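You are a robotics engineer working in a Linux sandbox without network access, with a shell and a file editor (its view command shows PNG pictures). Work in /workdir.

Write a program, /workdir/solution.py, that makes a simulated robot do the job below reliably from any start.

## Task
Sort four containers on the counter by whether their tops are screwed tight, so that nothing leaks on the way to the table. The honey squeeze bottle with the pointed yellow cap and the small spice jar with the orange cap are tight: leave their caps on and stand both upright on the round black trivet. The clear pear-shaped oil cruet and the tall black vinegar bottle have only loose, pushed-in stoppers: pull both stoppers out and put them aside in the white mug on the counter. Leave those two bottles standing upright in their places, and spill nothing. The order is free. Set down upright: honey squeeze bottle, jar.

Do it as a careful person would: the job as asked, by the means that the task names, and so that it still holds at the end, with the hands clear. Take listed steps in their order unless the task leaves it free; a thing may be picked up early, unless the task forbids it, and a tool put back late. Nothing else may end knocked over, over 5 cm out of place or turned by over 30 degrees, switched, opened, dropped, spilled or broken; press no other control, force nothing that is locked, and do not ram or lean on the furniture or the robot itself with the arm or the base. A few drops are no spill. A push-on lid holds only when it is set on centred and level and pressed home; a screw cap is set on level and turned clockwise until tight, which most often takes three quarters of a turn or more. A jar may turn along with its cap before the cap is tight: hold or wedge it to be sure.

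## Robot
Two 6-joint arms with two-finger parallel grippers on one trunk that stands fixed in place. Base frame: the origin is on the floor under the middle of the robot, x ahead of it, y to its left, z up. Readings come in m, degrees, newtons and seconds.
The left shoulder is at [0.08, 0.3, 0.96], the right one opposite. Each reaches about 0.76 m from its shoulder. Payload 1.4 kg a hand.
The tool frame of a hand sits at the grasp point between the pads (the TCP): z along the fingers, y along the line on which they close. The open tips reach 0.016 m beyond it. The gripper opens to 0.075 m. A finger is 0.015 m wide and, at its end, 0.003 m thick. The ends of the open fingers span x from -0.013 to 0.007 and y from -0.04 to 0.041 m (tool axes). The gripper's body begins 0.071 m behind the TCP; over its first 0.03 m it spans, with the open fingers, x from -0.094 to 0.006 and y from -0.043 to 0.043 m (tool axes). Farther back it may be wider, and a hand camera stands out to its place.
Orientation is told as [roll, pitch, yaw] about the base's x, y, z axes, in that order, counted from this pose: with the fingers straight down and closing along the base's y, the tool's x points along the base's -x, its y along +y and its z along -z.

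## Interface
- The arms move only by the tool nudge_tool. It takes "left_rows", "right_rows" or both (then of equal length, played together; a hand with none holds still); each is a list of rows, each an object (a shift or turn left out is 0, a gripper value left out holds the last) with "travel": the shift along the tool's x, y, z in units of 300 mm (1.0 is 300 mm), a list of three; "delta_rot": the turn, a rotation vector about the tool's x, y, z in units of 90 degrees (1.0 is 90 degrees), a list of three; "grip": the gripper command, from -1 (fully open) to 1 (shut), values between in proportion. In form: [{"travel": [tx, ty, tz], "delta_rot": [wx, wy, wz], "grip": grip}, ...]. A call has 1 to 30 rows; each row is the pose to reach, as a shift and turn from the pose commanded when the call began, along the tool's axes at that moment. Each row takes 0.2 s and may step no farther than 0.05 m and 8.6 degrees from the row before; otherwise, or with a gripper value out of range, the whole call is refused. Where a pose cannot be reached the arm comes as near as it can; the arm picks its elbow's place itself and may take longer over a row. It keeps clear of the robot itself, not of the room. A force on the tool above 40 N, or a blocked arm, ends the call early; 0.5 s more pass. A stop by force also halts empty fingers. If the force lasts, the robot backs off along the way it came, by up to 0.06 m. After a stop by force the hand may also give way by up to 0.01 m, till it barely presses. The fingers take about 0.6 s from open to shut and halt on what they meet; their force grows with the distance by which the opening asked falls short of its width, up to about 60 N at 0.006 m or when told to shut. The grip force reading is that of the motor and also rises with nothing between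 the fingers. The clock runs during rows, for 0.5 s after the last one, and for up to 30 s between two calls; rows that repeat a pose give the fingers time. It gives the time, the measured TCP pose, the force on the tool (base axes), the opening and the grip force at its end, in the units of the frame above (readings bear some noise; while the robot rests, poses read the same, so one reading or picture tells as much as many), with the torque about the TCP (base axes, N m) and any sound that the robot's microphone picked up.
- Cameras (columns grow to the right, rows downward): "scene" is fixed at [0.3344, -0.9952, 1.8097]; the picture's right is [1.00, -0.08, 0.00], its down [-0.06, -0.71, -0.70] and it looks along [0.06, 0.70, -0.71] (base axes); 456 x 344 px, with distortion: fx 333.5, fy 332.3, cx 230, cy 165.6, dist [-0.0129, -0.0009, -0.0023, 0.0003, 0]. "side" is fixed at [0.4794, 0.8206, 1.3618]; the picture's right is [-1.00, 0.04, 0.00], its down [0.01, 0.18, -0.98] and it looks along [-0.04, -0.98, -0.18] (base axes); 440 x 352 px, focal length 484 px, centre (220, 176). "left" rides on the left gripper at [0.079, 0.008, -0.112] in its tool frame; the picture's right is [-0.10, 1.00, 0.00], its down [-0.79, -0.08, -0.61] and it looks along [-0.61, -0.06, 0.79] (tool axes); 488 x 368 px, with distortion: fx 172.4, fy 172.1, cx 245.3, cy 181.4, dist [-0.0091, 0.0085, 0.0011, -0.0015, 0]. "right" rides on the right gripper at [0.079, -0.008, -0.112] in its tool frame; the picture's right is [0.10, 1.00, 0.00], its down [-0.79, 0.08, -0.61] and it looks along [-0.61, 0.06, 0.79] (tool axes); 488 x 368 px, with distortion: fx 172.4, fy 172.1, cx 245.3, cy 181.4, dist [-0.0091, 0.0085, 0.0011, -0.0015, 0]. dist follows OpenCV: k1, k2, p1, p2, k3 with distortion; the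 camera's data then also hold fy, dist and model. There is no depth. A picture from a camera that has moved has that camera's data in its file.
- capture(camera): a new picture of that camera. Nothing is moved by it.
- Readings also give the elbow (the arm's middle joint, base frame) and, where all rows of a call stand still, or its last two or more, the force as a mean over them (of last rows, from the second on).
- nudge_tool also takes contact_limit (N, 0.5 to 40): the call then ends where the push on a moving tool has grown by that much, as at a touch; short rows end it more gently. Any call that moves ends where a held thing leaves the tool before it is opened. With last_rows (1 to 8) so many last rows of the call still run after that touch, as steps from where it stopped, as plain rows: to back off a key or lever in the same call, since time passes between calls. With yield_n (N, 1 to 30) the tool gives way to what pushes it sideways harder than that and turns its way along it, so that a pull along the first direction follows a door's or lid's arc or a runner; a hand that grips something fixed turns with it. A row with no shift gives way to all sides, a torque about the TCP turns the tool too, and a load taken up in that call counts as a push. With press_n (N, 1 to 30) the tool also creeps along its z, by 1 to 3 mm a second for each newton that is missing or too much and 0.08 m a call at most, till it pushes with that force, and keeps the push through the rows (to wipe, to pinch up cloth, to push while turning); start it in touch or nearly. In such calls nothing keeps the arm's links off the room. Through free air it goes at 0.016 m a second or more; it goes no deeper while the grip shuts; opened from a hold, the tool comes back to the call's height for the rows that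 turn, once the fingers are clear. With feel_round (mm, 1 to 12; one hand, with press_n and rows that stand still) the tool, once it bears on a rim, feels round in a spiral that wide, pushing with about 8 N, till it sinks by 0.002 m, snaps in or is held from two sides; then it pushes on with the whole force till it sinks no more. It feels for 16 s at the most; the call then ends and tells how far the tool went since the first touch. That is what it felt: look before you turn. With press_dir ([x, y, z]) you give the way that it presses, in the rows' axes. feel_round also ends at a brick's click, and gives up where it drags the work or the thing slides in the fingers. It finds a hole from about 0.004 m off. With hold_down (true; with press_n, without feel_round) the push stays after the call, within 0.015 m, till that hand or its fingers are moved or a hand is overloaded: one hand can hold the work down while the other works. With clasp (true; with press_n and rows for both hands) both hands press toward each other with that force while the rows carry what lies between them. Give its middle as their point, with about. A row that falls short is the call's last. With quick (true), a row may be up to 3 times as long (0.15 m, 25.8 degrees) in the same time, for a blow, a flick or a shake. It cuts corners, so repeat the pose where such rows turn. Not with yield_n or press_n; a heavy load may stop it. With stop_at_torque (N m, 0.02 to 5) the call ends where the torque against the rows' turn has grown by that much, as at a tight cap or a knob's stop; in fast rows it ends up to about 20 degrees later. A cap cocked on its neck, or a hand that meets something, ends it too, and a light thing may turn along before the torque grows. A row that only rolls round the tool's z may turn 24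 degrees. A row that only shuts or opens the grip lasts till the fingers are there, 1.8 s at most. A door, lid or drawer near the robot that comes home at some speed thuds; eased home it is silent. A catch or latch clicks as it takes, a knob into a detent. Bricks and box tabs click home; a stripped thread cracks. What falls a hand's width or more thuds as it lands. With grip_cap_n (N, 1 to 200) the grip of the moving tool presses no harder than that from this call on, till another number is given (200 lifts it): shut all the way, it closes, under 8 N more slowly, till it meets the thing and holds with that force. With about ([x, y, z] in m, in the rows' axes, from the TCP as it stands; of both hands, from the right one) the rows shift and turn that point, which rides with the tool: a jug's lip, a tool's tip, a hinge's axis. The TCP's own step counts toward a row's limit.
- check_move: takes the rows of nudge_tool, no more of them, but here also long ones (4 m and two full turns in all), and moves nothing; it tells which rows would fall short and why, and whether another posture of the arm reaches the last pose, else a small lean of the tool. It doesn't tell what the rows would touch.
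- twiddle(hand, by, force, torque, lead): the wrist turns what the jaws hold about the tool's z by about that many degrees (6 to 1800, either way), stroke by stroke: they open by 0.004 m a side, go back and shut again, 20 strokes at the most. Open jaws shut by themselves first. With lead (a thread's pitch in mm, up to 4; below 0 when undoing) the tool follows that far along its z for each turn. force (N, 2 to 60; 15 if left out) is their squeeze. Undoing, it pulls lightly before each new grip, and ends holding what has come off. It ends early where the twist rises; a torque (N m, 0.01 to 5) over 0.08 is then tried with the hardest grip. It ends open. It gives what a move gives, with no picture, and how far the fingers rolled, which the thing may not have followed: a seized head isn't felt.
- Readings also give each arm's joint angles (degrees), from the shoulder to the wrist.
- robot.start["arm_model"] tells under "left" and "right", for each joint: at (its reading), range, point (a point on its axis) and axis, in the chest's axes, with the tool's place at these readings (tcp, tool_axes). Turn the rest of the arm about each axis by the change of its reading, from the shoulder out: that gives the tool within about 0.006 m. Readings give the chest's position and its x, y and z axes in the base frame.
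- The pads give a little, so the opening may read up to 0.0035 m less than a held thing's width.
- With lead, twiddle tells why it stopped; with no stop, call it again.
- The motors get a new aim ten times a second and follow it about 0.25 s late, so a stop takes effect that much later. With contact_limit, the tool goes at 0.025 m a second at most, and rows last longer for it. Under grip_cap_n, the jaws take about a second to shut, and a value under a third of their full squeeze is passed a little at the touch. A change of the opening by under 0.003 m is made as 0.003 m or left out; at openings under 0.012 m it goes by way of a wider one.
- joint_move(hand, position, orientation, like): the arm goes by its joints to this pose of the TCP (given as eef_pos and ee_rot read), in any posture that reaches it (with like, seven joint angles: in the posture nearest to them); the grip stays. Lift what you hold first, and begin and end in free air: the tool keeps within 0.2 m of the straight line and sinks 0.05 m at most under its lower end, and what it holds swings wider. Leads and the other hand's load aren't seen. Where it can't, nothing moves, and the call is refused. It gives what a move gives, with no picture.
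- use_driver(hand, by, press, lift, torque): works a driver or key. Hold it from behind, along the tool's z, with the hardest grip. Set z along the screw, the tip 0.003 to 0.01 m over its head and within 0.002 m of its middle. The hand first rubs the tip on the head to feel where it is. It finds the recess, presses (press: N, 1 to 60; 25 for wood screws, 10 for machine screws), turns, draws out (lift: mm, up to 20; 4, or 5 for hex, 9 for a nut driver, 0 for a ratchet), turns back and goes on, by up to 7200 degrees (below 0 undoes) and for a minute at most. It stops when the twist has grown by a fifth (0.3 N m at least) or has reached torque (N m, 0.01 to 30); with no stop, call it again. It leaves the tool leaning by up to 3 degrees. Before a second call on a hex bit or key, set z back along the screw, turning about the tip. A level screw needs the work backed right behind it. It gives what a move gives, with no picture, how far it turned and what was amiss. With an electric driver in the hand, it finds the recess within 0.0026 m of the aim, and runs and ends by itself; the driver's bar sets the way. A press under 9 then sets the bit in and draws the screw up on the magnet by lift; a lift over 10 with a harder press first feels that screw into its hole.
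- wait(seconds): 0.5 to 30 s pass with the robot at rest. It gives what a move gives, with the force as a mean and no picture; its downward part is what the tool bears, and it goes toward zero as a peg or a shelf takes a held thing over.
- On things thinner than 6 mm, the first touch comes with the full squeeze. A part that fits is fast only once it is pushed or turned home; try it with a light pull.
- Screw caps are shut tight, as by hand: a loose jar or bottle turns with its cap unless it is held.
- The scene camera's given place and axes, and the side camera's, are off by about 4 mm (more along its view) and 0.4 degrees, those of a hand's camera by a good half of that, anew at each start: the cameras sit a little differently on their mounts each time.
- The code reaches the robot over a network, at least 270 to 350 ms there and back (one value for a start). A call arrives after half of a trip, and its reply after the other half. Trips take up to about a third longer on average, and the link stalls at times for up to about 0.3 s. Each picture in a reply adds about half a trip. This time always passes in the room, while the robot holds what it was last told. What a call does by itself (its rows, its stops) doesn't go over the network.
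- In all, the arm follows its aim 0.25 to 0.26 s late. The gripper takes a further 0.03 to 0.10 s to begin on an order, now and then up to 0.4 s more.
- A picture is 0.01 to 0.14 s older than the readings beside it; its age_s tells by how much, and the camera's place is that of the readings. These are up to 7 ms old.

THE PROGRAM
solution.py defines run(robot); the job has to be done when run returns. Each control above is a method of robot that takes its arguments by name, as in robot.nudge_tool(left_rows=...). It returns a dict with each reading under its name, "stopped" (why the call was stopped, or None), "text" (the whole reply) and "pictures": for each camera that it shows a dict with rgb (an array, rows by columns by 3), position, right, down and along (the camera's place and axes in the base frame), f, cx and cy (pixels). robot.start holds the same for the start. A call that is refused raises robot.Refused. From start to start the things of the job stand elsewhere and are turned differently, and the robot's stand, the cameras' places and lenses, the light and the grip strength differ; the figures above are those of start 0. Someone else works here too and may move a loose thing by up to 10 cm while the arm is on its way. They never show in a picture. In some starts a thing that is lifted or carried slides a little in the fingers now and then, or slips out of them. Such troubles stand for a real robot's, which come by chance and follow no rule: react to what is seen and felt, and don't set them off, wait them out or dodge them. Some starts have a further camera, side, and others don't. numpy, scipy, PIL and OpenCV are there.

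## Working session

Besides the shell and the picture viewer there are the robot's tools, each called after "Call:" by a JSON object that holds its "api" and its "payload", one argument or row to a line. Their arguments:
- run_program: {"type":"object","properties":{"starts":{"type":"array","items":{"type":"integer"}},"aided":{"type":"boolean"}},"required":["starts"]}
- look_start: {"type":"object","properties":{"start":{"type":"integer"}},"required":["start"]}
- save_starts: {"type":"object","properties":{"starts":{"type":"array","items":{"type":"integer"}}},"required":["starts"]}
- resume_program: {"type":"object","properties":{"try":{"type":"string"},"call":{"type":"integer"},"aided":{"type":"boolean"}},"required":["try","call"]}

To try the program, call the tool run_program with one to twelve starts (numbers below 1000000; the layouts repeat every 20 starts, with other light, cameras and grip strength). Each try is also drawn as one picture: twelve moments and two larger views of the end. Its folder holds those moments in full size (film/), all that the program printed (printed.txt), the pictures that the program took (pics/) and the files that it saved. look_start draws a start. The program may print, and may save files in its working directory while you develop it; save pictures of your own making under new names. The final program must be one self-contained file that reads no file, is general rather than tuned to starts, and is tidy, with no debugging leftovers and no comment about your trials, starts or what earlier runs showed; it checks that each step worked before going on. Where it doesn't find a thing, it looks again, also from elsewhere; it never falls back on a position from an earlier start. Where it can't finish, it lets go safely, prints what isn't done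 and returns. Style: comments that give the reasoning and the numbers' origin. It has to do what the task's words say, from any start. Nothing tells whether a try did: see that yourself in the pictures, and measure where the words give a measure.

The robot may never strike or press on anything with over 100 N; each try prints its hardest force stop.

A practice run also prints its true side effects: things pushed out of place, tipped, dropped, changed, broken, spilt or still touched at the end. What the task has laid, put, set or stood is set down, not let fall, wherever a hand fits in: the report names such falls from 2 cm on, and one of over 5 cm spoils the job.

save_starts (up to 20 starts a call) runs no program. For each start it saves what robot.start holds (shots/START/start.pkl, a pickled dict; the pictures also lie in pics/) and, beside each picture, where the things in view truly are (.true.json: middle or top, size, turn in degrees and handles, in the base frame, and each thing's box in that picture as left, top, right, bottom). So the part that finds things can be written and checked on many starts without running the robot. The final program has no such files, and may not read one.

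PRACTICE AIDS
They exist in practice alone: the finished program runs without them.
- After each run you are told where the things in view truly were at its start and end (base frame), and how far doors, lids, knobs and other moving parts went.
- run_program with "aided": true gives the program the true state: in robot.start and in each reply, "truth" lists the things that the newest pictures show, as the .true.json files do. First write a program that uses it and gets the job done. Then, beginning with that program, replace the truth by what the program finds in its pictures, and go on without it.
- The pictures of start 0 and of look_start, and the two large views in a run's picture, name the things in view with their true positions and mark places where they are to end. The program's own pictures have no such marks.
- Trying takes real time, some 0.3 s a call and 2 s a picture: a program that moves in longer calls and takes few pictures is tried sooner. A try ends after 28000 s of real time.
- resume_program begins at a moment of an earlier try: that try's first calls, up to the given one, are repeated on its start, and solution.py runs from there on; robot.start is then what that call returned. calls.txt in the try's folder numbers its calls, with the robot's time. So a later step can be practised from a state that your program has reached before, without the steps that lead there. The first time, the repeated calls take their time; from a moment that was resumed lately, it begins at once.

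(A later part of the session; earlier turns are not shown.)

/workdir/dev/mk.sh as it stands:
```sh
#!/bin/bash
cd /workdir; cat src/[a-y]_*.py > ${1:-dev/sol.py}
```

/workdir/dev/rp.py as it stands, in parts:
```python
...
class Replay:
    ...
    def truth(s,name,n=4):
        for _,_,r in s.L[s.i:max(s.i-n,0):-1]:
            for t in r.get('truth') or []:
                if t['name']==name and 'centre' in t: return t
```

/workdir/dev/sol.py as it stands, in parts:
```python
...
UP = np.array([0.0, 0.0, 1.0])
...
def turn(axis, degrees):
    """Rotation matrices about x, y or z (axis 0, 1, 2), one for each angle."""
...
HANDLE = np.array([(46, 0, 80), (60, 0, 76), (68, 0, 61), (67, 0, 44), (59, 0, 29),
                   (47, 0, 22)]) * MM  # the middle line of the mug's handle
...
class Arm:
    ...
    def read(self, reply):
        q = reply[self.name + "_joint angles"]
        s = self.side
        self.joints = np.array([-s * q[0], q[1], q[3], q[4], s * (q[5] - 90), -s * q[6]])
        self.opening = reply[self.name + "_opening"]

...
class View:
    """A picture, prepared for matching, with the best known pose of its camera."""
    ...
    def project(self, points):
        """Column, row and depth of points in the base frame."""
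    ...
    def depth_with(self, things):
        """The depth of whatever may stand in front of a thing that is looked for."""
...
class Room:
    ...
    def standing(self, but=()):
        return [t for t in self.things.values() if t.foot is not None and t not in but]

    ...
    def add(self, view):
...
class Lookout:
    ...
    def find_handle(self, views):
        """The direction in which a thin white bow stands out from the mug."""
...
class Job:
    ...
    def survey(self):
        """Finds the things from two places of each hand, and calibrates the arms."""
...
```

```bash
cd /workdir; grep -H "^survey" runs/0{1[3-9],2*,3*}_start*/trace.txt 2>/dev/null | sed -E 's/runs\///; s/\/trace.txt:survey.*handle/ /' | awk '{d=($2-$3+540)%360-180; printf "%s %s %s d=%d\n",$1,$2,$3,d}' | column -c 200; cat src/h_look.py
```

```text
# --------------------------------------------------------------------------- looking

REACHED_X, REACHED_Y = span(0.36, 0.86, 0.004), span(-0.75, 0.55, 0.004)  # by some arm
FAR_MOVE = 0.12  # someone may move a thing by 0.1 m


class Lookout:
    """Takes pictures, and keeps the room up to date with them."""

    def __init__(self, robot, room):
        self.robot, self.room = robot, room
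        self.fixed = [camera for camera in robot.start["pictures"] if camera not in room.arms]
        self.stock = {}  # the fixed cameras' views at the last stock-taking
        self.alarms = Counter()  # how often each thing has seemed to move

    def view(self, camera, picture=None):
        picture = picture or self.robot.capture(camera=camera)["pictures"][camera]
        view = View(camera, picture, self.room.arms)
        self.room.add(view)
        return view

    def loose(self):
        """The things that stand free of both hands."""
        return self.room.standing(but=[arm.holds for arm in self.room.arms.values()])

    def find(self, views, things):
        """Looks for things all over the worktop; one that doesn't show stays unknown."""
        room = self.room
        for view in views:
            room.aim(view)
        for thing in things:
            # Until three things have been sighted, the cameras disagree by a centimetre.
            rough = len(room.standing()) < 3
            feet, match, _ = room.search(thing, views, REACHED_X, REACHED_Y, 2 if rough else 1)
            if match.max() > FAINT:
                likely = match > 0.7 * match.max()
                feet, match = feet[likely], match[likely]
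                if thing is room.trivet:
                    match *= self.slatted(views, feet)
                room.put(thing, feet[match.argmax()])
                thing.seen, thing.former = True, ()
                if rough and len(room.standing()) == 3:
                    room.sight(views, room.standing(), 0.018)
        room.sight(views, self.loose(), 0.008)

    def slatted(self, views, feet):
        """How much these places look like a grate with bare worktop all around it.

        By outline and colour alone, a black scale or a burner would pass for the trivet.
        """
        trivet = self.room.trivet
        ring = turn(2, span(0, 340, 20))[..., 0]
        on = np.vstack([0.03 * ring, 0.06 * ring]) + trivet.height * UP
        beside = (trivet.radius + 0.025) * ring
        sums = np.zeros((2, 2, len(feet)))
        for view in views:
            depth, grey = view.depth_with(self.room.standing(but=[trivet])), view.colour[..., 0]
            contrast = np.sqrt(abs(cv2.blur(grey ** 2, (7, 7)) - cv2.blur(grey, (7, 7)) ** 2))
            slats = np.minimum(contrast / 0.15, 1)  # their shadows give a contrast of about 0.15
            for total, image, points in zip(sums, (slats, view.like("worktop")), (on, beside)):
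                values, seen = view.sample(image, feet[:, None] + points, depth)
                total += (values * seen).mean(1), seen.mean(1)
        return (sums[:, 0] / (sums[:, 1] + 0.3)).prod(0)

    def find_edge(self, views):
        """Just under the worktop, the cupboards' wood shows up to its front edge."""
        xs = span(0.25, 0.60, 0.003)
        points = grid(xs, span(-0.5, 0.5, 0.01), [COUNTER - 0.03]).reshape(len(xs), -1, 3)
        wood, sight = np.zeros((2, len(xs)))
        for view in views:
            if view.arm:
                likeness, seen = view.sample(view.like("wood"), points, view.arm_depth)
                wood += ((likeness > 0.2) & seen).sum(1)
                sight += seen.sum(1)
        edge = xs[np.argmax(np.cumsum((wood - 0.3 * sight) / (sight + 20)))]
        self.room.edge = min([edge] + [t.foot[0] - t.radius for t in self.room.standing()])

    def find_handle(self, views):
        """The direction in which a thin white bow stands out from the mug."""
        mug = self.room.mug
        if mug.foot is None:
            return
        angles = span(0, 355, 5)
        bow = HANDLE[1:-1]
        outward = (bow - [0.04, 0, 0.052]) / norm(bow - [0.04, 0, 0.052])[:, None]
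        white = np.zeros(len(angles))
        for view in views:
            depth = view.depth_with(self.room.standing(but=[mug]))
            (inside, _), (on, seen), (outside, _) = (
                view.sample(view.like("white"),
                            mug.foot + (bow + off * outward) @ transposed(turn(2, angles)), depth)
                for off in (-0.011, 0, 0.011))
            white += (np.maximum(on - np.maximum(inside, outside), 0) * seen).sum(1)
        mug.handle = angles[np.argmax(np.roll(white, 1) + 2 * white + np.roll(white, -1))]

    def showing(self, thing, views, foot):
        """The best match of a thing right around a foot, and how much is in sight there."""
        near = span(-0.006, 0.006, 0.0015)
        _, match, sight = self.room.search(thing, views, foot[0] + near, foot[1] + near, 1)
        return match.max(), sight[match.argmax()]

    def change(self, thing, views, best):
        """How far the fixed cameras bear out a move, by comparing with their earlier views.

        Returns by how much the match has shifted from the old place to the new one, and in
        how many views' worth the two are in sight.
        """
        feet, shift, sight = np.array([thing.foot, best]), 0, 0
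        for view in views:
            if view.camera in self.stock:
                earlier = self.stock[view.camera]
                earlier.eye, earlier.axes = view.eye, view.axes
                depth = view.depth_with(self.room.standing(but=[thing]))
                arms = cv2.erode(np.minimum(view.arm_depth, earlier.arm_depth), np.ones((11, 11)))
                depth[arms < 5] = 0  # an arm beside or behind a thing changes its look, too
                now, seen = view.match(thing.parts, feet, depth)
                shift += (now - earlier.match(thing.parts, feet, depth)[0]) @ [-1, 1]
                sight += seen.sum()
        return shift / (sight + 0.1), sight

    def follow(self, views):
        """Notes which things seem to stand elsewhere than they did, and returns them."""
        room, moved = self.room, []
        for thing in self.loose():
            around = span(-FAR_MOVE, FAR_MOVE, 0.004)
            feet, match, _ = room.search(thing, views, thing.foot[0] + around,
                                         thing.foot[1] + around, 1)
            possible = (norm(feet - thing.foot) < FAR_MOVE) & (feet[:, 0] > room.edge + 0.015)
            best = feet[np.argmax(match * possible)]
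            if norm(best - thing.foot) < 0.012:
                continue
            here, there = (self.showing(thing, views, foot)[0] for foot in (thing.foot, best))
            shift, sight = self.change(thing, views, best)
            # A move shifts the match by 0.2 or more, the arms' shadows by less than 0.08. Each
            # alarm raises the bar, or a false one would stop the same step again and again.
            borne_out = shift > 0.08 if sight > 0.5 else there > SHOWS + 0.05
            if borne_out and there > max(here + 0.06 + 0.03 * self.alarms[thing], FAINT):
                self.alarms[thing] += 1
                if not thing.away:  # it belongs where someone else has put it
                    thing.place = None
                thing.seen, thing.former = False, (*thing.former, thing.foot)
                room.put(thing, best)
                moved.append(thing)
        return moved

    def look(self, *arms):
        """Looks with these hands and the fixed cameras; returns the views and what has moved."""
        views = [self.view(camera) for camera in [arm.name for arm in arms] + self.fixed]
        moved = self.follow(views)
        self.room.sight(views, self.loose(), 0.008)
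        return views, moved

    def take_stock(self):
        """Looks with all cameras, and notes what no longer stands where it is in full sight."""
        views, _ = self.look(*self.room.arms.values())
        self.stock = {view.camera: view for view in views if not view.arm}
        for thing in self.loose():
            match, sight = self.showing(thing, views, thing.foot)
            if sight > 1 and match < GONE:
                thing.seen = False

    def locate(self, view, thing, foot, parts=None):
        """Where a hand's own picture puts a thing that is expected at foot; or None.

        What is left of the arm's error cancels between this picture and the next short move.
        """
        result = self.room.measure(view, thing, foot, 0.008, parts)
        if not result or result[3] < FAINT:
            return None
        # The distance is told by the thing's size in the picture, which is good to about 4 %.
        ray = foot + result[2] * UP - view.eye
        noise = result[1] + np.eye(3) * MM ** 2 + np.outer(ray, ray) * 0.04 ** 2
        doubt = np.diag([0.004, 0.004, 0.002]) ** 2
        return foot + doubt @ np.linalg.solve(doubt + noise, result[0] - foot)

bash: column: command not found
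```

```bash
cd /workdir; cat src/d_view.py; grep -n "" runs/034_start97/trace.txt | sed -n '176,260p' | grep -v "stops so far: [0-9]'\]$" | cut -c1-190
```

```text
# -------------------------------------------------------------------------- pictures

# A fixed camera's error: shift across and along its view, turn (as given with the robot).
CAMERA_SPREAD = np.array([0.003, 0.003, 0.010, 0.25, 0.25, 0.25])


def outline(parts, eye):
    """How a round thing shows to an eye at (distance, 0, height) from its foot.

    Returns points on its edges with their directions, and for each coloured part
    points on it and points just beside it.
    """
    distance, _, eye_height = eye
    points, directions, patches = [], [], []

    def ring(radius, angle, height):
        return np.stack(np.broadcast_arrays(
            radius * np.cos(angle), radius * np.sin(angle), height), -1).reshape(-1, 3)

    for part in parts:
        radii, heights = part.profile.T
        flat = radii[0] > 2 * np.ptp(heights)
        count = int(np.clip(np.ptp(heights) / 0.010, 4, 12))
        z = heights[0] + np.ptp(heights) * (np.arange(count) + 0.5) / count
        r = np.interp(z, heights, radii)
        slope = (np.interp(z + MM, heights, radii) - np.interp(z - MM, heights, radii)) / (2 * MM)
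        # The line of sight grazes the surface where its normal is square to that line.
        graze = np.arccos(np.clip((r - slope * (z - eye_height)) / distance, -0.9, 0.9))
        for angle in () if flat else (graze, -graze):
            points.append(ring(r, angle, z))
            directions.append(ring(slope, angle, 1.0))
        for end in part.rims:
            radius, height = part.profile[end]
            angle = np.linspace(-1.2, 1.2, int(np.clip(radius / 0.004, 3, 14)))
            if end and eye_height > height:  # from above, the far half is the outline
                angle = np.r_[angle + np.pi, angle] if radius > 0.03 else angle + np.pi
            points.append(ring(radius, angle, height))
            directions.append(ring(1.0, angle + np.pi / 2, 0.0))
        if part.colour and flat:
            around = np.linspace(0, 2 * np.pi, 18, endpoint=False)
            patches.append((part.colour, ring(radii[0] * np.c_[[0.5, 0.9]], around, heights[-1]),
                            ring(radii[0] + 0.02, around, 0.0)))
        elif part.colour:
            r, z, graze = r[::2], z[::2], graze[::2]
            patches.append((part.colour, ring(r, graze * np.c_[[-0.4, 0, 0.4]], z),
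                            ring(r + 0.006, graze * np.c_[[-1, 1]], z)))
    return np.vstack(points), np.vstack(directions), patches


@dataclass(eq=False)
class Shot:
    """From where a picture was taken, as read. This is kept when the picture is dropped."""
    camera: str
    eye: np.ndarray  # of a hand's camera in the tool's axes, else in the base frame
    axes: np.ndarray
    arm: Arm = None
    joints: np.ndarray = None
    lines: tuple = None  # the axes that the straight edges give, and their covariance

    @property
    def key(self):
        """Shots with the same key show the room from the same place."""
        return self.camera, self.arm and tuple((self.joints / 6).round())


class View:
    """A picture, prepared for matching, with the best known pose of its camera."""

    def __init__(self, camera, picture, arms):
        self.camera = camera
        self.arm = arms.get(camera)
        self.postures = [(arm, arm.joints, arm.opening, arm.load) for arm in arms.values()]
        self.focal = np.array([picture["f"], picture.get("fy", picture["f"])])
        self.centre = np.array([picture["cx"], picture["cy"]])
        self.distortion = np.array(picture.get("dist", np.zeros(5)), float)
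        self.rgb = picture["rgb"]
        self.eye = np.array(picture["position"], float)
        self.axes = np.array([picture["right"], picture["down"], picture["along"]], float).T
        self.shot = Shot(camera, self.eye, self.axes)
        if self.arm:
            tcp, axes, _ = forward(self.arm.side, self.arm.joints)
            self.shot = Shot(camera, axes.T @ (self.eye - tcp), axes.T @ self.axes,
                             self.arm, self.arm.joints)
        self.worktop = self.arm_depth = None
        self.likeness = {}

        log = np.log(cv2.GaussianBlur(self.rgb.astype(np.float32), (0, 0), 0.6) + 12)
        self.colour = np.dstack([log.mean(2), log[..., 0] - log[..., 1], log[..., 1] - log[..., 2]])
        gx, gy = (cv2.Scharr(self.colour, -1, *order) / 32 for order in ((1, 0), (0, 1)))
        xx, yy, xy = (gx * gx).sum(2), (gy * gy).sum(2), (gx * gy).sum(2)
        strength = np.sqrt(xx + yy) + 1e-6
        # Edges count by their direction and by how they stand out from their surroundings,
        # so faint glass weighs nearly as much as a white mug; 0.04 is above the grain.
        scale = strength * (0.5 * strength + 0.5 * cv2.dilate(strength, np.ones((5, 5))) + 0.04)
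        self.edges = np.dstack([(xx - yy) / scale, 2 * xy / scale])

    def project(self, points):
        """Column, row and depth of points in the base frame."""
        x, y, depth = np.moveaxis(((points - self.eye) @ self.axes).astype(np.float32), -1, 0)
        near = np.maximum(depth, 0.01)
        x, y = np.clip(x / near, -3, 3), np.clip(y / near, -3, 3)
        k1, k2, p1, p2 = self.distortion[:4].tolist()
        r2 = np.minimum(x * x + y * y, 4)
        gain = 1 + r2 * (k1 + k2 * r2) + 2 * (p1 * y + p2 * x)
        (fx, fy), (cx, cy) = self.focal.tolist(), self.centre.tolist()
        return fx * (x * gain + p2 * r2) + cx, fy * (y * gain + p1 * r2) + cy, depth

    def cover(self, depth, balls):
        """Draws a convex group of balls into a depth picture."""
        corners = grid([-1, 1], [-0.41, 0.41], [0])
        corners = np.vstack([corners, corners[:, [1, 0, 2]]]) @ self.axes.T
        u, v, z = self.project(balls[:, None, :3] + balls[:, 3, None, None] * corners)
        ahead = z > 0.025
        if ahead.any():
            hull = cv2.convexHull(np.c_[u[ahead], v[ahead]].round().astype(np.int32))
            mask = cv2.fillConvexPoly(np.zeros(depth.shape, np.uint8), hull, 1) > 0
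            depth[mask] = np.minimum(depth[mask], z[ahead].mean())

    def hide_arms(self):
        self.arm_depth = np.full(self.rgb.shape[:2], 9, np.float32)
        for arm, joints, opening, _ in self.postures:
            for group in arm.balls(joints, opening):
                self.cover(self.arm_depth, group)
        if self.arm:  # the camera's own fingers hide what stands between them, too
            self.arm_depth[self.arm_depth < 0.14] = 0

    def depth_with(self, things):
        """The depth of whatever may stand in front of a thing that is looked for."""
        depth = self.arm_depth.copy()
        for thing in things:
            for part in thing.parts if thing.height > 0.03 and thing.foot is not None else ():
                radii, heights = part.profile.T
                heights = np.clip(heights, heights[0] + radii[0] / 2, heights[-1] - radii[-1] / 2)
                self.cover(depth, np.c_[thing.foot + np.outer(heights, UP), radii])
        return depth

    def sample(self, image, points, depth):
        """An image's values at points of the room, and whether those are in sight."""
        u, v, z = self.project(points)
        free = cv2.remap(depth, u, v, cv2.INTER_NEAREST, borderValue=-9)
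        return cv2.remap(image, u, v, cv2.INTER_LINEAR), (free > z - 0.02) & (z > 0.03)

    def like(self, colour):
        if colour not in self.likeness:
            mean, spread = COLOURS[colour]
            off = ((self.colour - self.worktop - mean) / spread).astype(np.float32)
            self.likeness[colour] = np.exp(-0.5 * (off * off).sum(2))
        return self.likeness[colour]

    def match(self, parts, feet, depth):
        """For each of the feet: how well the thing shows there, and how much is in sight.

        Both are shares of the whole thing. Edges and colours count a half each.
        """
        away = self.eye - feet
        points, directions, patches = outline(
            parts, (np.median(norm(away[:, :2])), 0, np.median(away[:, 2])))
        facing = transposed(turn(2, np.degrees(np.arctan2(away[:, 1], away[:, 0]))))
        on_edge = feet[:, None] + points @ facing
        edges, seen = self.sample(self.edges, on_edge, depth)
        u, v, _ = self.project(on_edge)
        u2, v2, _ = self.project(on_edge + MM * directions @ facing)
        du, dv = u2 - u, v2 - v
        along = (edges[..., 0] * (dv * dv - du * du) - edges[..., 1] * 2 * du * dv)
        score = (along / (du * du + dv * dv + 1e-9) * seen).mean(1)
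        tint = np.zeros(len(feet))
        for colour, on, beside in patches:
            inside, seen_on = self.sample(self.like(colour), feet[:, None] + on @ facing, depth)
            outside, _ = self.sample(self.like(colour), feet[:, None] + beside @ facing, depth)
            tint += ((inside - outside.mean(1, keepdims=True)) * seen_on).mean(1) / len(patches)
        return (score + tint) / 2, seen.mean(1)

    def level(self, doubt):
        """Turns the camera so that the straight edges in the picture run with the room.

        Cupboards and appliances stand square to the base frame, so each long edge lies in
        a plane with one of its axes. Doubt is how far the camera may be off, in degrees.
        """
        grey = (255 * (self.rgb.mean(2) / 255) ** 0.6).astype(np.uint8)
        ends = cv2.createLineSegmentDetector().detect(grey)[0]
        if ends is None:
            return
        ends = ends.reshape(-1, 2, 2).astype(float)
        length = norm(ends[:, 0] - ends[:, 1])
        column, row = ends.mean(1).astype(int).T
        room = cv2.erode(self.arm_depth, np.ones((9, 9)))[row, column] > 5
        ends, length = ends[room & (length > 14)], length[room & (length > 14)]
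        if len(ends) < 15:
            return
        lens = np.array([[self.focal[0], 0, self.centre[0]], [0, self.focal[1], self.centre[1]],
                         [0, 0, 1]])
        rays = cv2.undistortPoints(ends.reshape(-1, 1, 2), lens, self.distortion).reshape(-1, 2, 2)
        rays = np.dstack([rays, np.ones((len(rays), 2))]) @ self.axes.T
        normals = np.cross(rays[:, 0], rays[:, 1])
        normals /= norm(normals)[:, None]
        turns = from_vector(grid(*[span(-np.ceil(2.5 * doubt), 2.5 * doubt, 1.0)] * 3))
        misfit = np.degrees(abs(turns @ normals.T).min(1))
        best = turns[np.argmax(np.exp(-0.5 * (misfit / 0.8) ** 2) @ length)]
        spread = np.hypot(0.15, np.degrees(0.25 / length))  # a quarter pixel over the length
        for _ in range(12):
            turned = normals @ best.T
            axis = abs(turned).argmin(1)
            misfit = np.degrees(turned[np.arange(len(axis)), axis])
            weight = (spread * (1 + (misfit / spread / 1.5) ** 2)) ** -2.0
            slopes = np.cross(turned, np.eye(3)[axis])
            certainty = slopes.T @ (weight[:, None] * slopes) + np.eye(3) / doubt ** 2
            pull = slopes.T @ (weight * misfit) + to_vector(best) / doubt ** 2
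            best = from_vector(-np.linalg.solve(certainty, pull)) @ best
        self.axes = best @ self.axes
        self.shot.lines = self.axes, np.linalg.inv(certainty)


176:   locate spice jar [ 0.5 -0.1  0.7]
179:   move[213] l 2 [0.757 0.024 1.03 ] [-7.  6.] miss [-2.2  0.4 15.5 -0.1 -1.3] w0.00 o63.2
181:   settle[214] [-0.1 -0.4 -1.1  0.   0.1]
182:   look[217]  mug [3,0,0] jar [3,2,0] hon [2,-1,0] vin [2,1,0] cru [0,3,0]
183:   locate spice jar [ 0.4 -0.8  0.9]
184:   settle[217] [ 0.2  0.6 -2.2  0.   0.2]
186:   grip[218] l 0 25 -> 0.0382
187:[218] carry left l h99 y-30 p6 m11
189:   move[219] l 1 [0.75  0.023 1.046] [-7.  6.] miss [-0.8  1.8 -4.8 -0.   0.8] w1.00 o38.2
190:  !! 220 ['stops so far: 1', 'stopped in row 5 (left hand): the held thing left the tool; the commanded pose is now the measured one']
191:PRINT Trouble with the spice jar: stopped in row 5 (left hand): the held thing left the tool; the commanded pose is now the measured one.
192:[220] recover
193:[220] free_hand right
194:[220] free_hand left
195:[220] stand_down left
197:   move[221] l 1 [0.748 0.023 1.065] [-7.  6.] miss [-3.2  0.8 18.2 -0.2 -1.9] w-1.00 o0.0
198:  !! 222 ['stops so far: 2, the hardest at 40 N', 'stopped in row 4 (left hand): the force on the tool passed its limit at 40 N (the readings are from after the stop); the commanded pose
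199:PRINT While freeing the left hand: stopped in row 4 (left hand): the force on the tool passed its limit at 40 N (the readings are from after the stop); the commanded pose is now the meas
200:[222] free_hand right
201:[222] free_hand left
202:[222] stand_down left
203:  !! 223 ['stops so far: 2, the hardest at 40 N']
204:   move[223] l 1 [0.746 0.024 1.044] [-7.  6.] miss [ -0.4   1.5 -37.9   0.5   4.9] w-1.00 o0.0
205:  !! 224 ['stops so far: 2, the hardest at 40 N']
206:[224] let_go left
207:  !! 225 ['stops so far: 2, the hardest at 40 N']
208:   grip[225] l 0.063 None -> 0.0628
209:   look[228]  mug [3,1,0] jar [4,2,0] hon [2,0,0] vin [2,2,0] cru [1,4,0]
210:  !! 229 ['stops so far: 2, the hardest at 40 N']
211:  !! 230 ['stops so far: 2, the hardest at 40 N']
212:  !! 231 ['stops so far: 2, the hardest at 40 N']
213:   move[231] l 3 [0.29 0.3  1.16] [ 0. 46.] miss [ 0.  -0.7 -0.   0.1 -0. ] w0.00 o62.8
214:[231] free_hand right
215:[231] free_hand left
216:   look[235]  mug [3,1,0] jar [4,2,0] hon [2,0,0] vin [2,2,0] tri [-3,1,0] cru [2,4,0]
217:[235] deliver spice jar
218:[235] take l h99 y-6 p6 m-1
219:  !! 236 ['stops so far: 2, the hardest at 40 N']
220:   grip[236] l 0.063 None -> 0.0628
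221:  !! 237 ['stops so far: 2, the hardest at 40 N']
222:  !! 238 ['stops so far: 2, the hardest at 40 N']
223:  !! 239 ['stops so far: 2, the hardest at 40 N']
224:   move[239] l 3 [0.678 0.036 1.041] [-6.  6.] miss [-0.5  1.1  7.2  0.2 -0.5] w0.00 o62.8
225:   look[242]  mug [3,1,0] jar [4,3,0] hon [2,0,0] vin [2,3,0] tri [-3,1,0] cru [2,4,0]
226:   locate spice jar [1.2 0.8 0.8]
227:  !! 243 ['stops so far: 2, the hardest at 40 N']
228:  !! 244 ['stops so far: 2, the hardest at 40 N']
229:   move[244] l 2 [0.757 0.029 1.03 ] [-6.  6.] miss [-1.5  0.6  1.8 -0.   0. ] w0.00 o62.8
230:   settle[244] [-1.5  0.6  1.8 -0.   0. ]
231:   look[247]  mug [3,1,0] jar [5,2,0] hon [2,0,0] vin [2,2,0] cru [2,4,0]
232:   locate spice jar [0.1 0.2 0.7]
233:   settle[247] [-2.7  1.2  1.7 -0.   0.1]
234:  !! 248 ['stops so far: 2, the hardest at 40 N']
235:   grip[248] l 0 25 -> 0.038
236:[248] carry left l h99 y-30 p6 m11
237:  !! 249 ['stops so far: 2, the hardest at 40 N']
238:   move[249] l 1 [0.752 0.028 1.046] [-6.  6.] miss [ -0.2  -0.6 -10.2   0.1   0.6] w1.00 o38.0
239:  !! 250 ['stops so far: 2, the hardest at 40 N']
240:   move[250] l 1 [0.752 0.028 1.046] [-6.  6.] miss [-0.5  1.8  8.6  0.  -0.8] w1.50 o38.0
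241:  !! 251 ['stops so far: 2, the hardest at 40 N']
242:   move[251] l 1 [0.752 0.028 1.046] [-6.  6.] miss [-1.4 -0.8  3.4 -0.1  0. ] w1.08 o38.0
243:  !! 252 ['stops so far: 2, the hardest at 40 N']
244:   move[252] l 1 [0.587 0.    1.046] [-30.   6.] miss [-0.3  0.6 -6.7 -0.2  1. ] w1.08 o38.0
245:   look[255]  mug [3,1,0] jar [-1,2,7] TILT1 hon [2,0,0] vin [2,3,0] tri [-2,1,0] cru [3,4,0]
246:  !! 256 ['stops so far: 2, the hardest at 40 N']
247:   move[256] l 1 [0.587 0.    1.029] [-30.   6.] miss [-1.   0.8  5.  -0.1 -0.4] w1.08 o38.0
248:[256] stand_down left
249:  !! 257 ['stops so far: 2, the hardest at 40 N']
250:   move[257] l 1 [0.586 0.001 1.034] [-30.   6.] miss [ 0.4  0.5 -0.   0.  -0.2] w-1.00 o38.0
251:  !! 258 ['stops so far: 2, the hardest at 40 N']
252:[258] let_go left 
253:  !! 259 ['stops so far: 2, the hardest at 40 N']
254:   grip[259] l 0.063 None -> 0.063
255:  !! 260 ['stops so far: 2, the hardest at 40 N']
256:   move[260] l 1 [0.518 0.04  1.041] [-30.   6.] miss [ 0.5  0.3 -1.8  0.   0.5] w0.00 o63.0
257:   look[263]  mug [2,0,0] jar [1,2,0] hon [2,0,0] vin [2,2,0] tri [-1,1,0] cru [2,4,0]
258:  !! 264 ['stops so far: 2, the hardest at 40 N']
259:   move[264] l 1 [0.29 0.3  1.16] [ 0. 46.] miss [1.2 0.6 0.1 0.1 0.4] w0.00 o63.0
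260:   look[268]  mug [2,1,0] jar [2,3,0] hon [2,1,0] vin [2,3,0] tri [-2,2,0] cru [2,5,0]
```

```bash
cd /workdir; grep -H "^survey" runs/0{1[3-9],2*,3*}_start*/trace.txt 2>/dev/null | sed -E 's/runs\///; s/\/trace.txt:survey.*handle/ /' | awk '{d=($2-$3+540)%360-180; printf "%s:%d/%d(%d)  ",$1,$2,$3,d}'; echo; cat dev/w1.py; cat dev/rp.py; cat src/e_room.py
```

```text
013_start1:325/332(-7)  013_start2:185/41(144)  013_start3:75/69(6)  013_start5:205/204(1)  013_start6:100/96(4)  013_start7:55/51(4)  013_start8:185/184(1)  013_start9:205/205(0)  015_start7:55/51(4)  015_start8:190/184(6)  016_start10:175/169(6)  016_start11:45/41(4)  016_start14:215/221(-6)  016_start15:305/314(-9)  016_start16:125/116(9)  016_start19:265/271(-6)  016_start9:205/205(0)  017_start13:160/155(5)  017_start15:290/314(-24)  017_start17:165/161(4)  017_start19:265/271(-6)  017_start20:200/195(5)  017_start21:325/332(-7)  017_start22:35/41(-6)  017_start23:75/69(6)  018_start11:45/41(4)  018_start12:230/239(-9)  018_start17:165/161(4)  018_start18:220/222(-2)  018_start23:75/69(6)  018_start24:100/94(6)  018_start25:200/204(-4)  018_start26:100/96(4)  019_start27:60/51(9)  019_start28:195/184(11)  019_start29:205/205(0)  019_start30:175/169(6)  019_start31:45/41(4)  019_start32:235/239(-4)  019_start33:160/155(5)  019_start34:215/221(-6)  020_start0:200/195(5)  020_start1:325/332(-7)  020_start2:40/41(-1)  020_start3:75/69(6)  020_start5:200/204(-4)  020_start6:100/96(4)  021_start35:310/314(-4)  021_start36:120/116(4)  021_start37:165/161(4)  021_start38:220/222(-2)  021_start39:265/271(-6)  021_start40:190/195(-5)  021_start41:330/332(-2)  021_start42:45/41(4)  022_start0:195/195(0)  022_start37:165/161(4)  026_start146:100/96(4)  027_start10:175/169(6)  027_start16:125/116(9)  027_start4:100/94(6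)  027_start7:55/51(4)  029_start13:160/155(5)  029_start18:220/222(-2)  029_start2:40/41(-1)  029_start5:200/204(-4)  030_start217:165/161(4)  030_start51:45/41(4)  030_start53:160/155(5)  030_start57:165/161(4)  030_start58:220/222(-2)  030_start71:45/41(4)  030_start77:165/161(4)  030_start97:165/161(4)  031_start77:165/161(4)  032_start117:165/161(4)  032_start137:165/161(4)  032_start157:95/161(-66)  032_start57:165/161(4)  032_start77:165/161(4)  032_start91:45/41(4)  032_start97:165/161(4)  034_start157:305/161(144)  034_start57:165/161(4)  034_start77:165/161(4)  034_start97:165/161(4)  
import sys,pickle; sys.path.insert(0,'dev')
import numpy as np
from sol import *
import sol as S
np.set_printoptions(precision=3,suppress=True,linewidth=190)
def scene(w):
    arms={'left':Arm('left',1),'right':Arm('right',-1)}
    for n,(e,j,o,l) in w['arms'].items(): a=arms[n]; a.error[:]=e; a.joints=j; a.opening=o; a.load=l
    room=Room(arms); room.edge=w['edge']; room.mug.handle=w['handle']
    for k,(f,st) in w['things'].items():
        t=room.things[k]; room.put(t,f)
        if not st: t.stopper=None
    return arms,room,Planner(room)
NAMES=['fingerL','fingerR','slides','rail','motor','wristmotor','stalk','cam']
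if __name__=='__main__':
    W=pickle.load(open('runs/026_start146/ways.pkl','rb'))
    w=[w for w in W if w['holds']=="oil cruet's stopper"][0]
    arms,room,P=scene(w); a=arms[w['arm']]; print(w['way']); v=room.things['vinegar']
    for f,l in zip(w['way'],w['way'][1:]):
        q=a.solve(between(f,l,16)); print((P.clearance(a,q,a.opening,a.load)*1000).round())
    for r in ('024','025'):
        o=pickle.load(open(f'runs/{r}_start146/probe.pkl','rb')); a.read(o[0]); print(r,a.pose(),'roll',np.degrees(np.arcsin(a.place(a.joints)[1][2,1])))
        if r=='024': q0=a.joints; p0=a.nearest_pose()
    q=a.solve(between(p0,a.pose(),24))
    for n,g in zip(NAMES,a.balls(q,a.opening)): print(n,((v.distance(g[...,:3]-v.foot)-g[...,3]).min(-1)*1000).round().astype(int))
    print([t for x in o[1:3] for t in x['truth'] if t['name']=='balsamic vinegar bottle'][0])
"""Replays a logged try offline with the module that made it (or one that makes the same calls)."""
import sys,pickle,importlib; sys.path.insert(0,'dev')
import numpy as np
np.set_printoptions(precision=3,suppress=True,linewidth=190)
NAME=dict(mug='white mug',jar='turmeric jar',honey='honey bottle',vinegar='balsamic vinegar bottle',trivet='trivet',cruet='olive oil cruet')
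class End(Exception): pass
class Replay:
    class Refused(Exception): pass
    def __init__(s,f): s.L=pickle.load(open(f,'rb')); s.start=s.L[0][2]; s.i=0
    def __getattr__(s,k):
        def g(**kw):
            s.i+=1
            if s.i>=len(s.L) or s.L[s.i][0]!=k: raise End(s.i)
            return s.L[s.i][2]
        return g
    def truth(s,name,n=4):
        for _,_,r in s.L[s.i:max(s.i-n,0):-1]:
            for t in r.get('truth') or []:
                if t['name']==name and 'centre' in t: return t
# -------------------------------------------------------------------------- the room

SHOWS = 0.22  # a thing matches with 0.3 to 0.7 where it stands, and with under 0.2 elsewhere
FAINT = 0.16  # the glass cruet may match as little as this
GONE = 0.10  # bare worktop, or a thing that has tipped over, matches less


@dataclass
class Sighting:
    """Where a point on a thing's axis lay in a camera's axes."""
    shot: Shot
    thing: Thing
    stand: int
    height: float
    place: np.ndarray
    weights: np.ndarray  # takes an error of that place to standard deviations


class Room:
    """What is known about the things, the worktop and the cameras."""

    def __init__(self, arms):
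        self.arms = arms
        self.things = things = make_things()
        self.mug, self.trivet = things["mug"], things["trivet"]
        self.bottles = [things["vinegar"], things["cruet"]]
        self.tight = [things["honey"], things["jar"]]
        self.camera_errors = {}  # of the fixed cameras
        self.worktop = {}  # its colour in each camera
        self.levelled = {}  # the shots whose straight edges gave their turn
        self.sightings = {}
        self.places = {}  # (thing, stand) -> x, y
        self.edge = None  # x of the worktop's front edge

    def standing(self, but=()):
        return [t for t in self.things.values() if t.foot is not None and t not in but]

    def partner(self, thing):
        """The other one of the two things that go on the trivet."""
        return next(other for other in self.tight if other is not thing)

    def on_trivet(self, thing):
        return norm((thing.foot - self.trivet.foot)[:2]) < self.trivet.radius - thing.radius

    def camera_poses(self, shots, error=None):
        """Places and axes of one camera in these shots, given its error."""
        arm = shots[0].arm
        eyes, axes = np.array([s.eye for s in shots]), np.array([s.axes for s in shots])
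        if arm is None:
            error = self.camera_errors[shots[0].camera] if error is None else error
            return eyes + axes @ error[:3], from_vector(error[3:]) @ axes
        error = arm.error if error is None else error
        tcp, tool, _ = arm.place(np.array([shot.joints for shot in shots]), error)
        return (tcp + np.einsum("nij,nj->ni", tool, eyes + error[12:15]),
                tool @ from_vector(error[15:]) @ axes)

    def aim(self, view):
        """Gives a view the pose that the calibration holds for its camera."""
        view.eye, view.axes = (x[0] for x in self.camera_poses([view.shot]))
        view.hide_arms()
        if view.worktop is None:
            view.worktop = self.worktop.get(view.camera)

    def add(self, view):
        if view.arm is None:
            self.camera_errors.setdefault(view.camera, np.zeros(6))
        known = view.arm is None or sum(s.arm is view.arm for s in self.levelled.values()) > 1
        self.aim(view)
        view.level(0.7 if known else 4.0)
        if view.shot.lines:
            self.levelled[view.shot.key] = view.shot
        # The middle of the worktop is bare for the most part, so the median is its colour.
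        middle = grid(span(0.52, 0.70, 0.01), span(-0.55, 0.3, 0.01), [COUNTER])
        colours, seen = view.sample(view.colour, middle[None], view.arm_depth)
        if seen.mean() > 0.25 and view.eye[2] > COUNTER + 0.18:
            view.worktop = self.worktop[view.camera] = np.median(colours[seen], 0)

    def calibrate(self):
        """Fits the errors of arms and cameras, and the things' places, to all that was seen."""
        cameras = {name: (arm.error, ARM_SPREAD) for name, arm in self.arms.items()}
        cameras.update({name: (e, CAMERA_SPREAD) for name, e in self.camera_errors.items()})
        stands = list({(s.thing, s.stand): None for s in self.sightings.values()})
        spread = np.concatenate([s for _, s in cameras.values()] + [[0.01] * 2 * len(stands)])
        guess = np.concatenate([e for e, _ in cameras.values()] + [self.places[s] for s in stands])
        cuts = np.cumsum([len(e) for e, _ in cameras.values()])

        # An arm's play and its sag differ from pose to pose by about 0.25 degrees.
        turns, sights = [], []
        for i, name in enumerate(cameras):
            shots = [s for s in self.levelled.values() if s.camera == name]
            if shots:
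                play = np.eye(3) * (0.25 if name in self.arms else 0.05) ** 2
                turns.append((i, shots, np.array([s.lines[0] for s in shots]),
                              np.array([whitening(s.lines[1] + play) for s in shots])))
            seen = [s for s in self.sightings.values() if s.shot.camera == name]
            if seen:
                sights.append((i, [s.shot for s in seen],
                               [stands.index((s.thing, s.stand)) for s in seen],
                               *(np.array([getattr(s, item) for s in seen])
                                 for item in ("height", "place", "weights"))))

        def softened(weights, misfit):  # one false match must not drag the others along
            misfit = np.einsum("nij,nj->ni", weights, misfit)
            return (misfit / (1 + (misfit ** 2).sum(1, keepdims=True) / 6) ** 0.4).ravel()

        def misfits(scaled):
            *errors, places = np.split(scaled * spread, cuts)
            out = [scaled[:cuts[-1]], (scaled - guess / spread)[cuts[-1]:] / 10]
            for i, shots, axes, weights in turns:
                fitted = self.camera_poses(shots, errors[i])[1]
                out.append(softened(weights, to_vector(axes @ transposed(fitted))))
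            for i, shots, which, heights, seen_at, weights in sights:
                eyes, axes = self.camera_poses(shots, errors[i])
                rays = np.c_[places.reshape(-1, 2)[which], heights] - eyes
                out.append(softened(weights, np.einsum("nji,nj->ni", axes, rays) - seen_at))
            return np.concatenate(out)

        fit = least_squares(misfits, guess / spread, ftol=1e-3, max_nfev=15)
        *errors, places = np.split(fit.x * spread, cuts)
        for (error, _), fitted in zip(cameras.values(), errors):
            error[:] = fitted
        self.places.update(zip(stands, places.reshape(-1, 2)))
        for thing in self.standing():
            thing.foot = np.r_[self.places[thing, thing.stand], thing.foot[2]]

    def put(self, thing, foot):
        """Notes a new place of a thing; earlier sightings don't tell about this one."""
        thing.foot = np.array(foot, float)
        thing.stand += 1
        self.places[thing, thing.stand] = thing.foot[:2]

    @contextmanager
    def supposing(self, thing, foot):
        """Lets a plan see a thing at another place."""
        kept, thing.foot = thing.foot, foot
        try:
            yield
        finally:
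            thing.foot = kept

    def support(self, thing, xy):
        """The height at which this thing would stand at these places."""
        trivet = self.trivet
        if thing is trivet or trivet.foot is None:
            return np.full(xy.shape[:-1], COUNTER)
        return COUNTER + trivet.height * (norm(xy - trivet.foot[:2]) < trivet.radius)

    def measure(self, view, thing, foot, doubt, parts=None):
        """Fits a thing to one picture near a foot that may be off by doubt.

        Returns its foot, the covariance of that, the height of the middle of what is in
        sight, and how well it matches; or None if too little of it is in sight.
        """
        parts = parts or thing.parts
        depth = view.depth_with(self.standing(but=[thing]))
        heights = np.linspace(parts[0].profile[0, 1], parts[-1].profile[-1, 1], 12)
        seen = view.sample(view.edges, (foot + np.outer(heights, UP))[None], depth)[1][0]
        if seen.sum() < 3:
            return None
        height = heights[seen].mean()
        ray = foot + height * UP - view.eye
        reach = norm(ray)
        across = np.cross(ray, UP) / norm(ray[:2])
        pixel = reach / view.focal[0]
        # One step is a pixel across the line of sight, or 2 % of the distance along it.
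        steps = np.array([pixel * across, pixel * np.cross(across, ray) / reach, 0.02 * ray])
        limits = np.ceil(np.clip(doubt / norm(steps), 2, 20))
        trials = grid(*(span(-n, n, step) for n, step in zip(limits, (1, 1, limits[2] / 2))))
        score, _ = view.match(parts, foot + trials @ steps, depth)
        best = trials[np.argmax(score - 0.02 * ((trials / limits) ** 2).sum(1))]
        around = grid(span(-2.5, 2.5, 0.5), span(-2.5, 2.5, 0.5), span(-5, 5, 1))
        score, seen = view.match(parts, foot + (best + around) @ steps, depth)
        in_sight = seen[score.argmax()]
        if in_sight < 0.25:
            return None
        # The sharper the peak of the match, the surer the place. What an even spread over
        # the trials would give tells nothing, and is taken off.
        weight = np.exp((score - score.max()) / 0.012)
        sharp = np.cov(around.T, aweights=weight, ddof=0) + np.diag([0.1, 0.1, 0.5])
        values, vectors = np.linalg.eigh(np.linalg.inv(sharp) - np.linalg.inv(np.cov(around.T)))
        covariance = steps.T @ (vectors / np.maximum(values, 0.002)) @ vectors.T @ steps
        found = foot + (best + np.average(around, 0, weight)) @ steps
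        return found, covariance, height, score.max() / in_sight

    def sight(self, views, things, doubt):
        """Measures the things in the views and calibrates anew with that."""
        for view in views:
            for thing in things:
                result = self.measure(view, thing, thing.foot, doubt)
                if result and result[3] > SHOWS:
                    foot, covariance, height, _ = result
                    ray = foot + height * UP - view.eye
                    play = np.hypot(0.001, norm(ray) * (0.004 if view.arm else 0.001))
                    covariance = view.axes.T @ covariance @ view.axes + np.eye(3) * play ** 2
                    self.sightings[view.shot.key, thing, thing.stand] = Sighting(
                        view.shot, thing, thing.stand, thing.foot[2] + height, ray @ view.axes,
                        whitening(covariance))
        self.calibrate()
        for view in views:
            self.aim(view)

    def search(self, thing, views, xs, ys, slack):
        """How well the views together show a thing on a grid of places.

        Slack is the number of cells by which the views may disagree. Returns the feet,
        the mean match at each, and in how many views' worth it is in sight there.
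        """
        places = grid(xs, ys)
        feet = np.c_[places, self.support(thing, places)]
        others = self.standing(but=[thing])
        total, sight = np.zeros((2, len(feet)))
        for view in views:
            depth = view.depth_with(others)
            score, seen = np.hstack([view.match(thing.parts, some, depth)
                                     for some in np.array_split(feet, len(feet) // 2000 + 1)])
            total += maximum_filter(score.reshape(len(xs), -1), 2 * slack + 1).ravel()
            sight += seen
        match = total / (sight + 0.5)
        for other in others:
            if min(other.height, thing.height) > 0.03:
                match[norm(places - other.foot[:2]) < other.radius + thing.radius - 0.01] = 0
        return feet, match, sight


def whitening(covariance):
    return np.linalg.cholesky(np.linalg.inv(covariance)).T
```

```bash
cd /workdir; dev/mk.sh; df -h . | tail -1; mkdir -p dev/hc; cat > dev/t20.py <<'E'
"""Caches the survey views of logged runs for tests of find_handle."""
import sys,glob,os,pickle; sys.path.insert(0,'dev')
from rp import *
import sol as S
fs=sorted(glob.glob('runs/*/log.pkl'),reverse=True); done=set(); todo=[]
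for f in fs:
    r=f.split('/')[1]; n=int(r.split('start')[1])
    if int(r[:3])<13 or (n in done and n not in(157,2,15)): continue
    if not os.path.exists(f'runs/{r}/trace.txt') or 'survey' not in open(f'runs/{r}/trace.txt').read(): continue
    done.add(n); todo.append((r,f))
part=int(sys.argv[1])
for r,f in todo[part::2]:
    if os.path.exists(f'dev/hc/{r}.pkl'): continue
    R=Replay(f); J=S.Job(R); got={}
    if 'side' in J.lookout.fixed and not any(kw.get('camera')=='side' for k,kw,_ in R.L[:25]): J.lookout.fixed=['scene']
    J.lookout.find_handle=lambda views: got.update(views=views)
    try: J.survey()
    except Exception as e: print(r,'fail',repr(e)); continue
    t=R.truth('white mug',20) or [t for t in R.start['truth'] if t['name']=='white mug'][0]
    room=J.room; out=[]
    for v in got['views']:
        out.append(dict(camera=v.camera,rgb=v.rgb,focal=v.focal,centre=v.centre,distortion=v.distortion,eye=v.eye,axes=v.axes,worktop=v.worktop,depth=v.depth_with(room.standing(but=[room.mug])).astype(np.float16)))
    pickle.dump(dict(views=out,foot=room.mug.foot,yaw=(t['yaw']+180)%360),open(f'dev/hc/{r}.pkl','wb')); print(r,'ok',flush=True)
E
(OMP_NUM_THREADS=1 timeout 560 python dev/t20.py 0 > /tmp/a0.txt 2>&1 &  OMP_NUM_THREADS=1 timeout 560 python dev/t20.py 1 > /tmp/a1.txt 2>&1; wait); cat /tmp/a0.txt /tmp/a1.txt | tr '\n' ';'
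```

```text
/dev/vda        252G  9.5G   72G  12% /
034_start97 ok;034_start57 ok;032_start91 ok;032_start137 ok;030_start71 ok;030_start53 ok;030_start217 ok;029_start2 ok;029_start13 ok;027_start4 ok;027_start10 ok;022_start37 ok;021_start42 ok;021_start40 ok;021_start38 ok;021_start35 ok;020_start3 ok;020_start1 ok;019_start33 ok;019_start31 ok;019_start29 ok;019_start27 ok;018_start25 ok;018_start23 ok;018_start12 ok;017_start22 ok;017_start20 ok;017_start15 ok;016_start15 ok;015_start8 ok;013_start2 ok;034_start77 ok;034_start157 ok;032_start157 ok;032_start117 ok;030_start58 ok;030_start51 ok;029_start5 ok;029_start18 ok;027_start7 ok;027_start16 ok;026_start146 ok;022_start0 ok;021_start41 ok;021_start39 ok;021_start36 ok;020_start6 ok;020_start2 ok;019_start34 ok;019_start32 ok;019_start30 ok;019_start28 ok;018_start26 ok;018_start24 ok;018_start17 ok;018_start11 ok;017_start21 ok;017_start19 ok;016_start9 ok;016_start14 ok;014_start15 ok;
```

```bash
cd /workdir; cat > dev/t21.py <<'E'
"""Offline tests of handle scores."""
import sys,glob,pickle; sys.path.insert(0,'dev')
from sol import *
np.set_printoptions(precision=2,suppress=True,linewidth=200)
def load(r):
    d=pickle.load(open(f'dev/hc/{r}.pkl','rb')); vs=[]
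    for x in d['views']:
        v=View('x',dict(f=x['focal'][0],fy=x['focal'][1],cx=x['centre'][0],cy=x['centre'][1],dist=x['distortion'],rgb=x['rgb'],position=x['eye'],right=x['axes'][:,0],down=x['axes'][:,1],along=x['axes'][:,2]),{})
        v.camera=x['camera']; v.worktop=x['worktop']; v.depth=x['depth'].astype(np.float32); vs.append(v)
    return vs,d['foot'],d['yaw']
RUNS=sorted(f.split('/')[-1][:-4] for f in glob.glob('dev/hc/*.pkl'))
def sheet(rs,out):
    rows=[]
    for r in rs:
        vs,foot,yaw=load(r); tiles=[]
        for v in vs[:6]:
            u,w,z=v.project((foot+0.05*UP)[None]); s=0.11*v.focal[0]/z[0]; k=220/(2*s)
            M=np.array([[k,0,110-k*u[0]],[0,k,110-k*w[0]]]); im=cv2.warpAffine(v.rgb,M,(220,220),flags=cv2.INTER_CUBIC)
            uu,ww,_=v.project(foot+HANDLE@turn(2,yaw).T)
            for a,b in zip(uu,ww): cv2.circle(im,(int(k*a+M[0,2]),int(k*b+M[1,2])),1,(255,0,0),-1)
            if v.camera in('left','right'): im=np.ascontiguousarray(im[::-1,::-1])
            cv2.putText(im,r[4:]+v.camera,(2,12),0,0.4,(0,255,0)); tiles.append(im)
        tiles+=[np.zeros_like(tiles[0])]*(6-len(tiles)); rows.append(np.hstack(tiles))
    cv2.imwrite(out,np.vstack(rows)[...,::-1])
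if __name__=='__main__': sheet(['034_start157','034_start97','013_start2','017_start15'],'pics/handle.png')
E
python dev/t21.py
```

```text
(no output)
```

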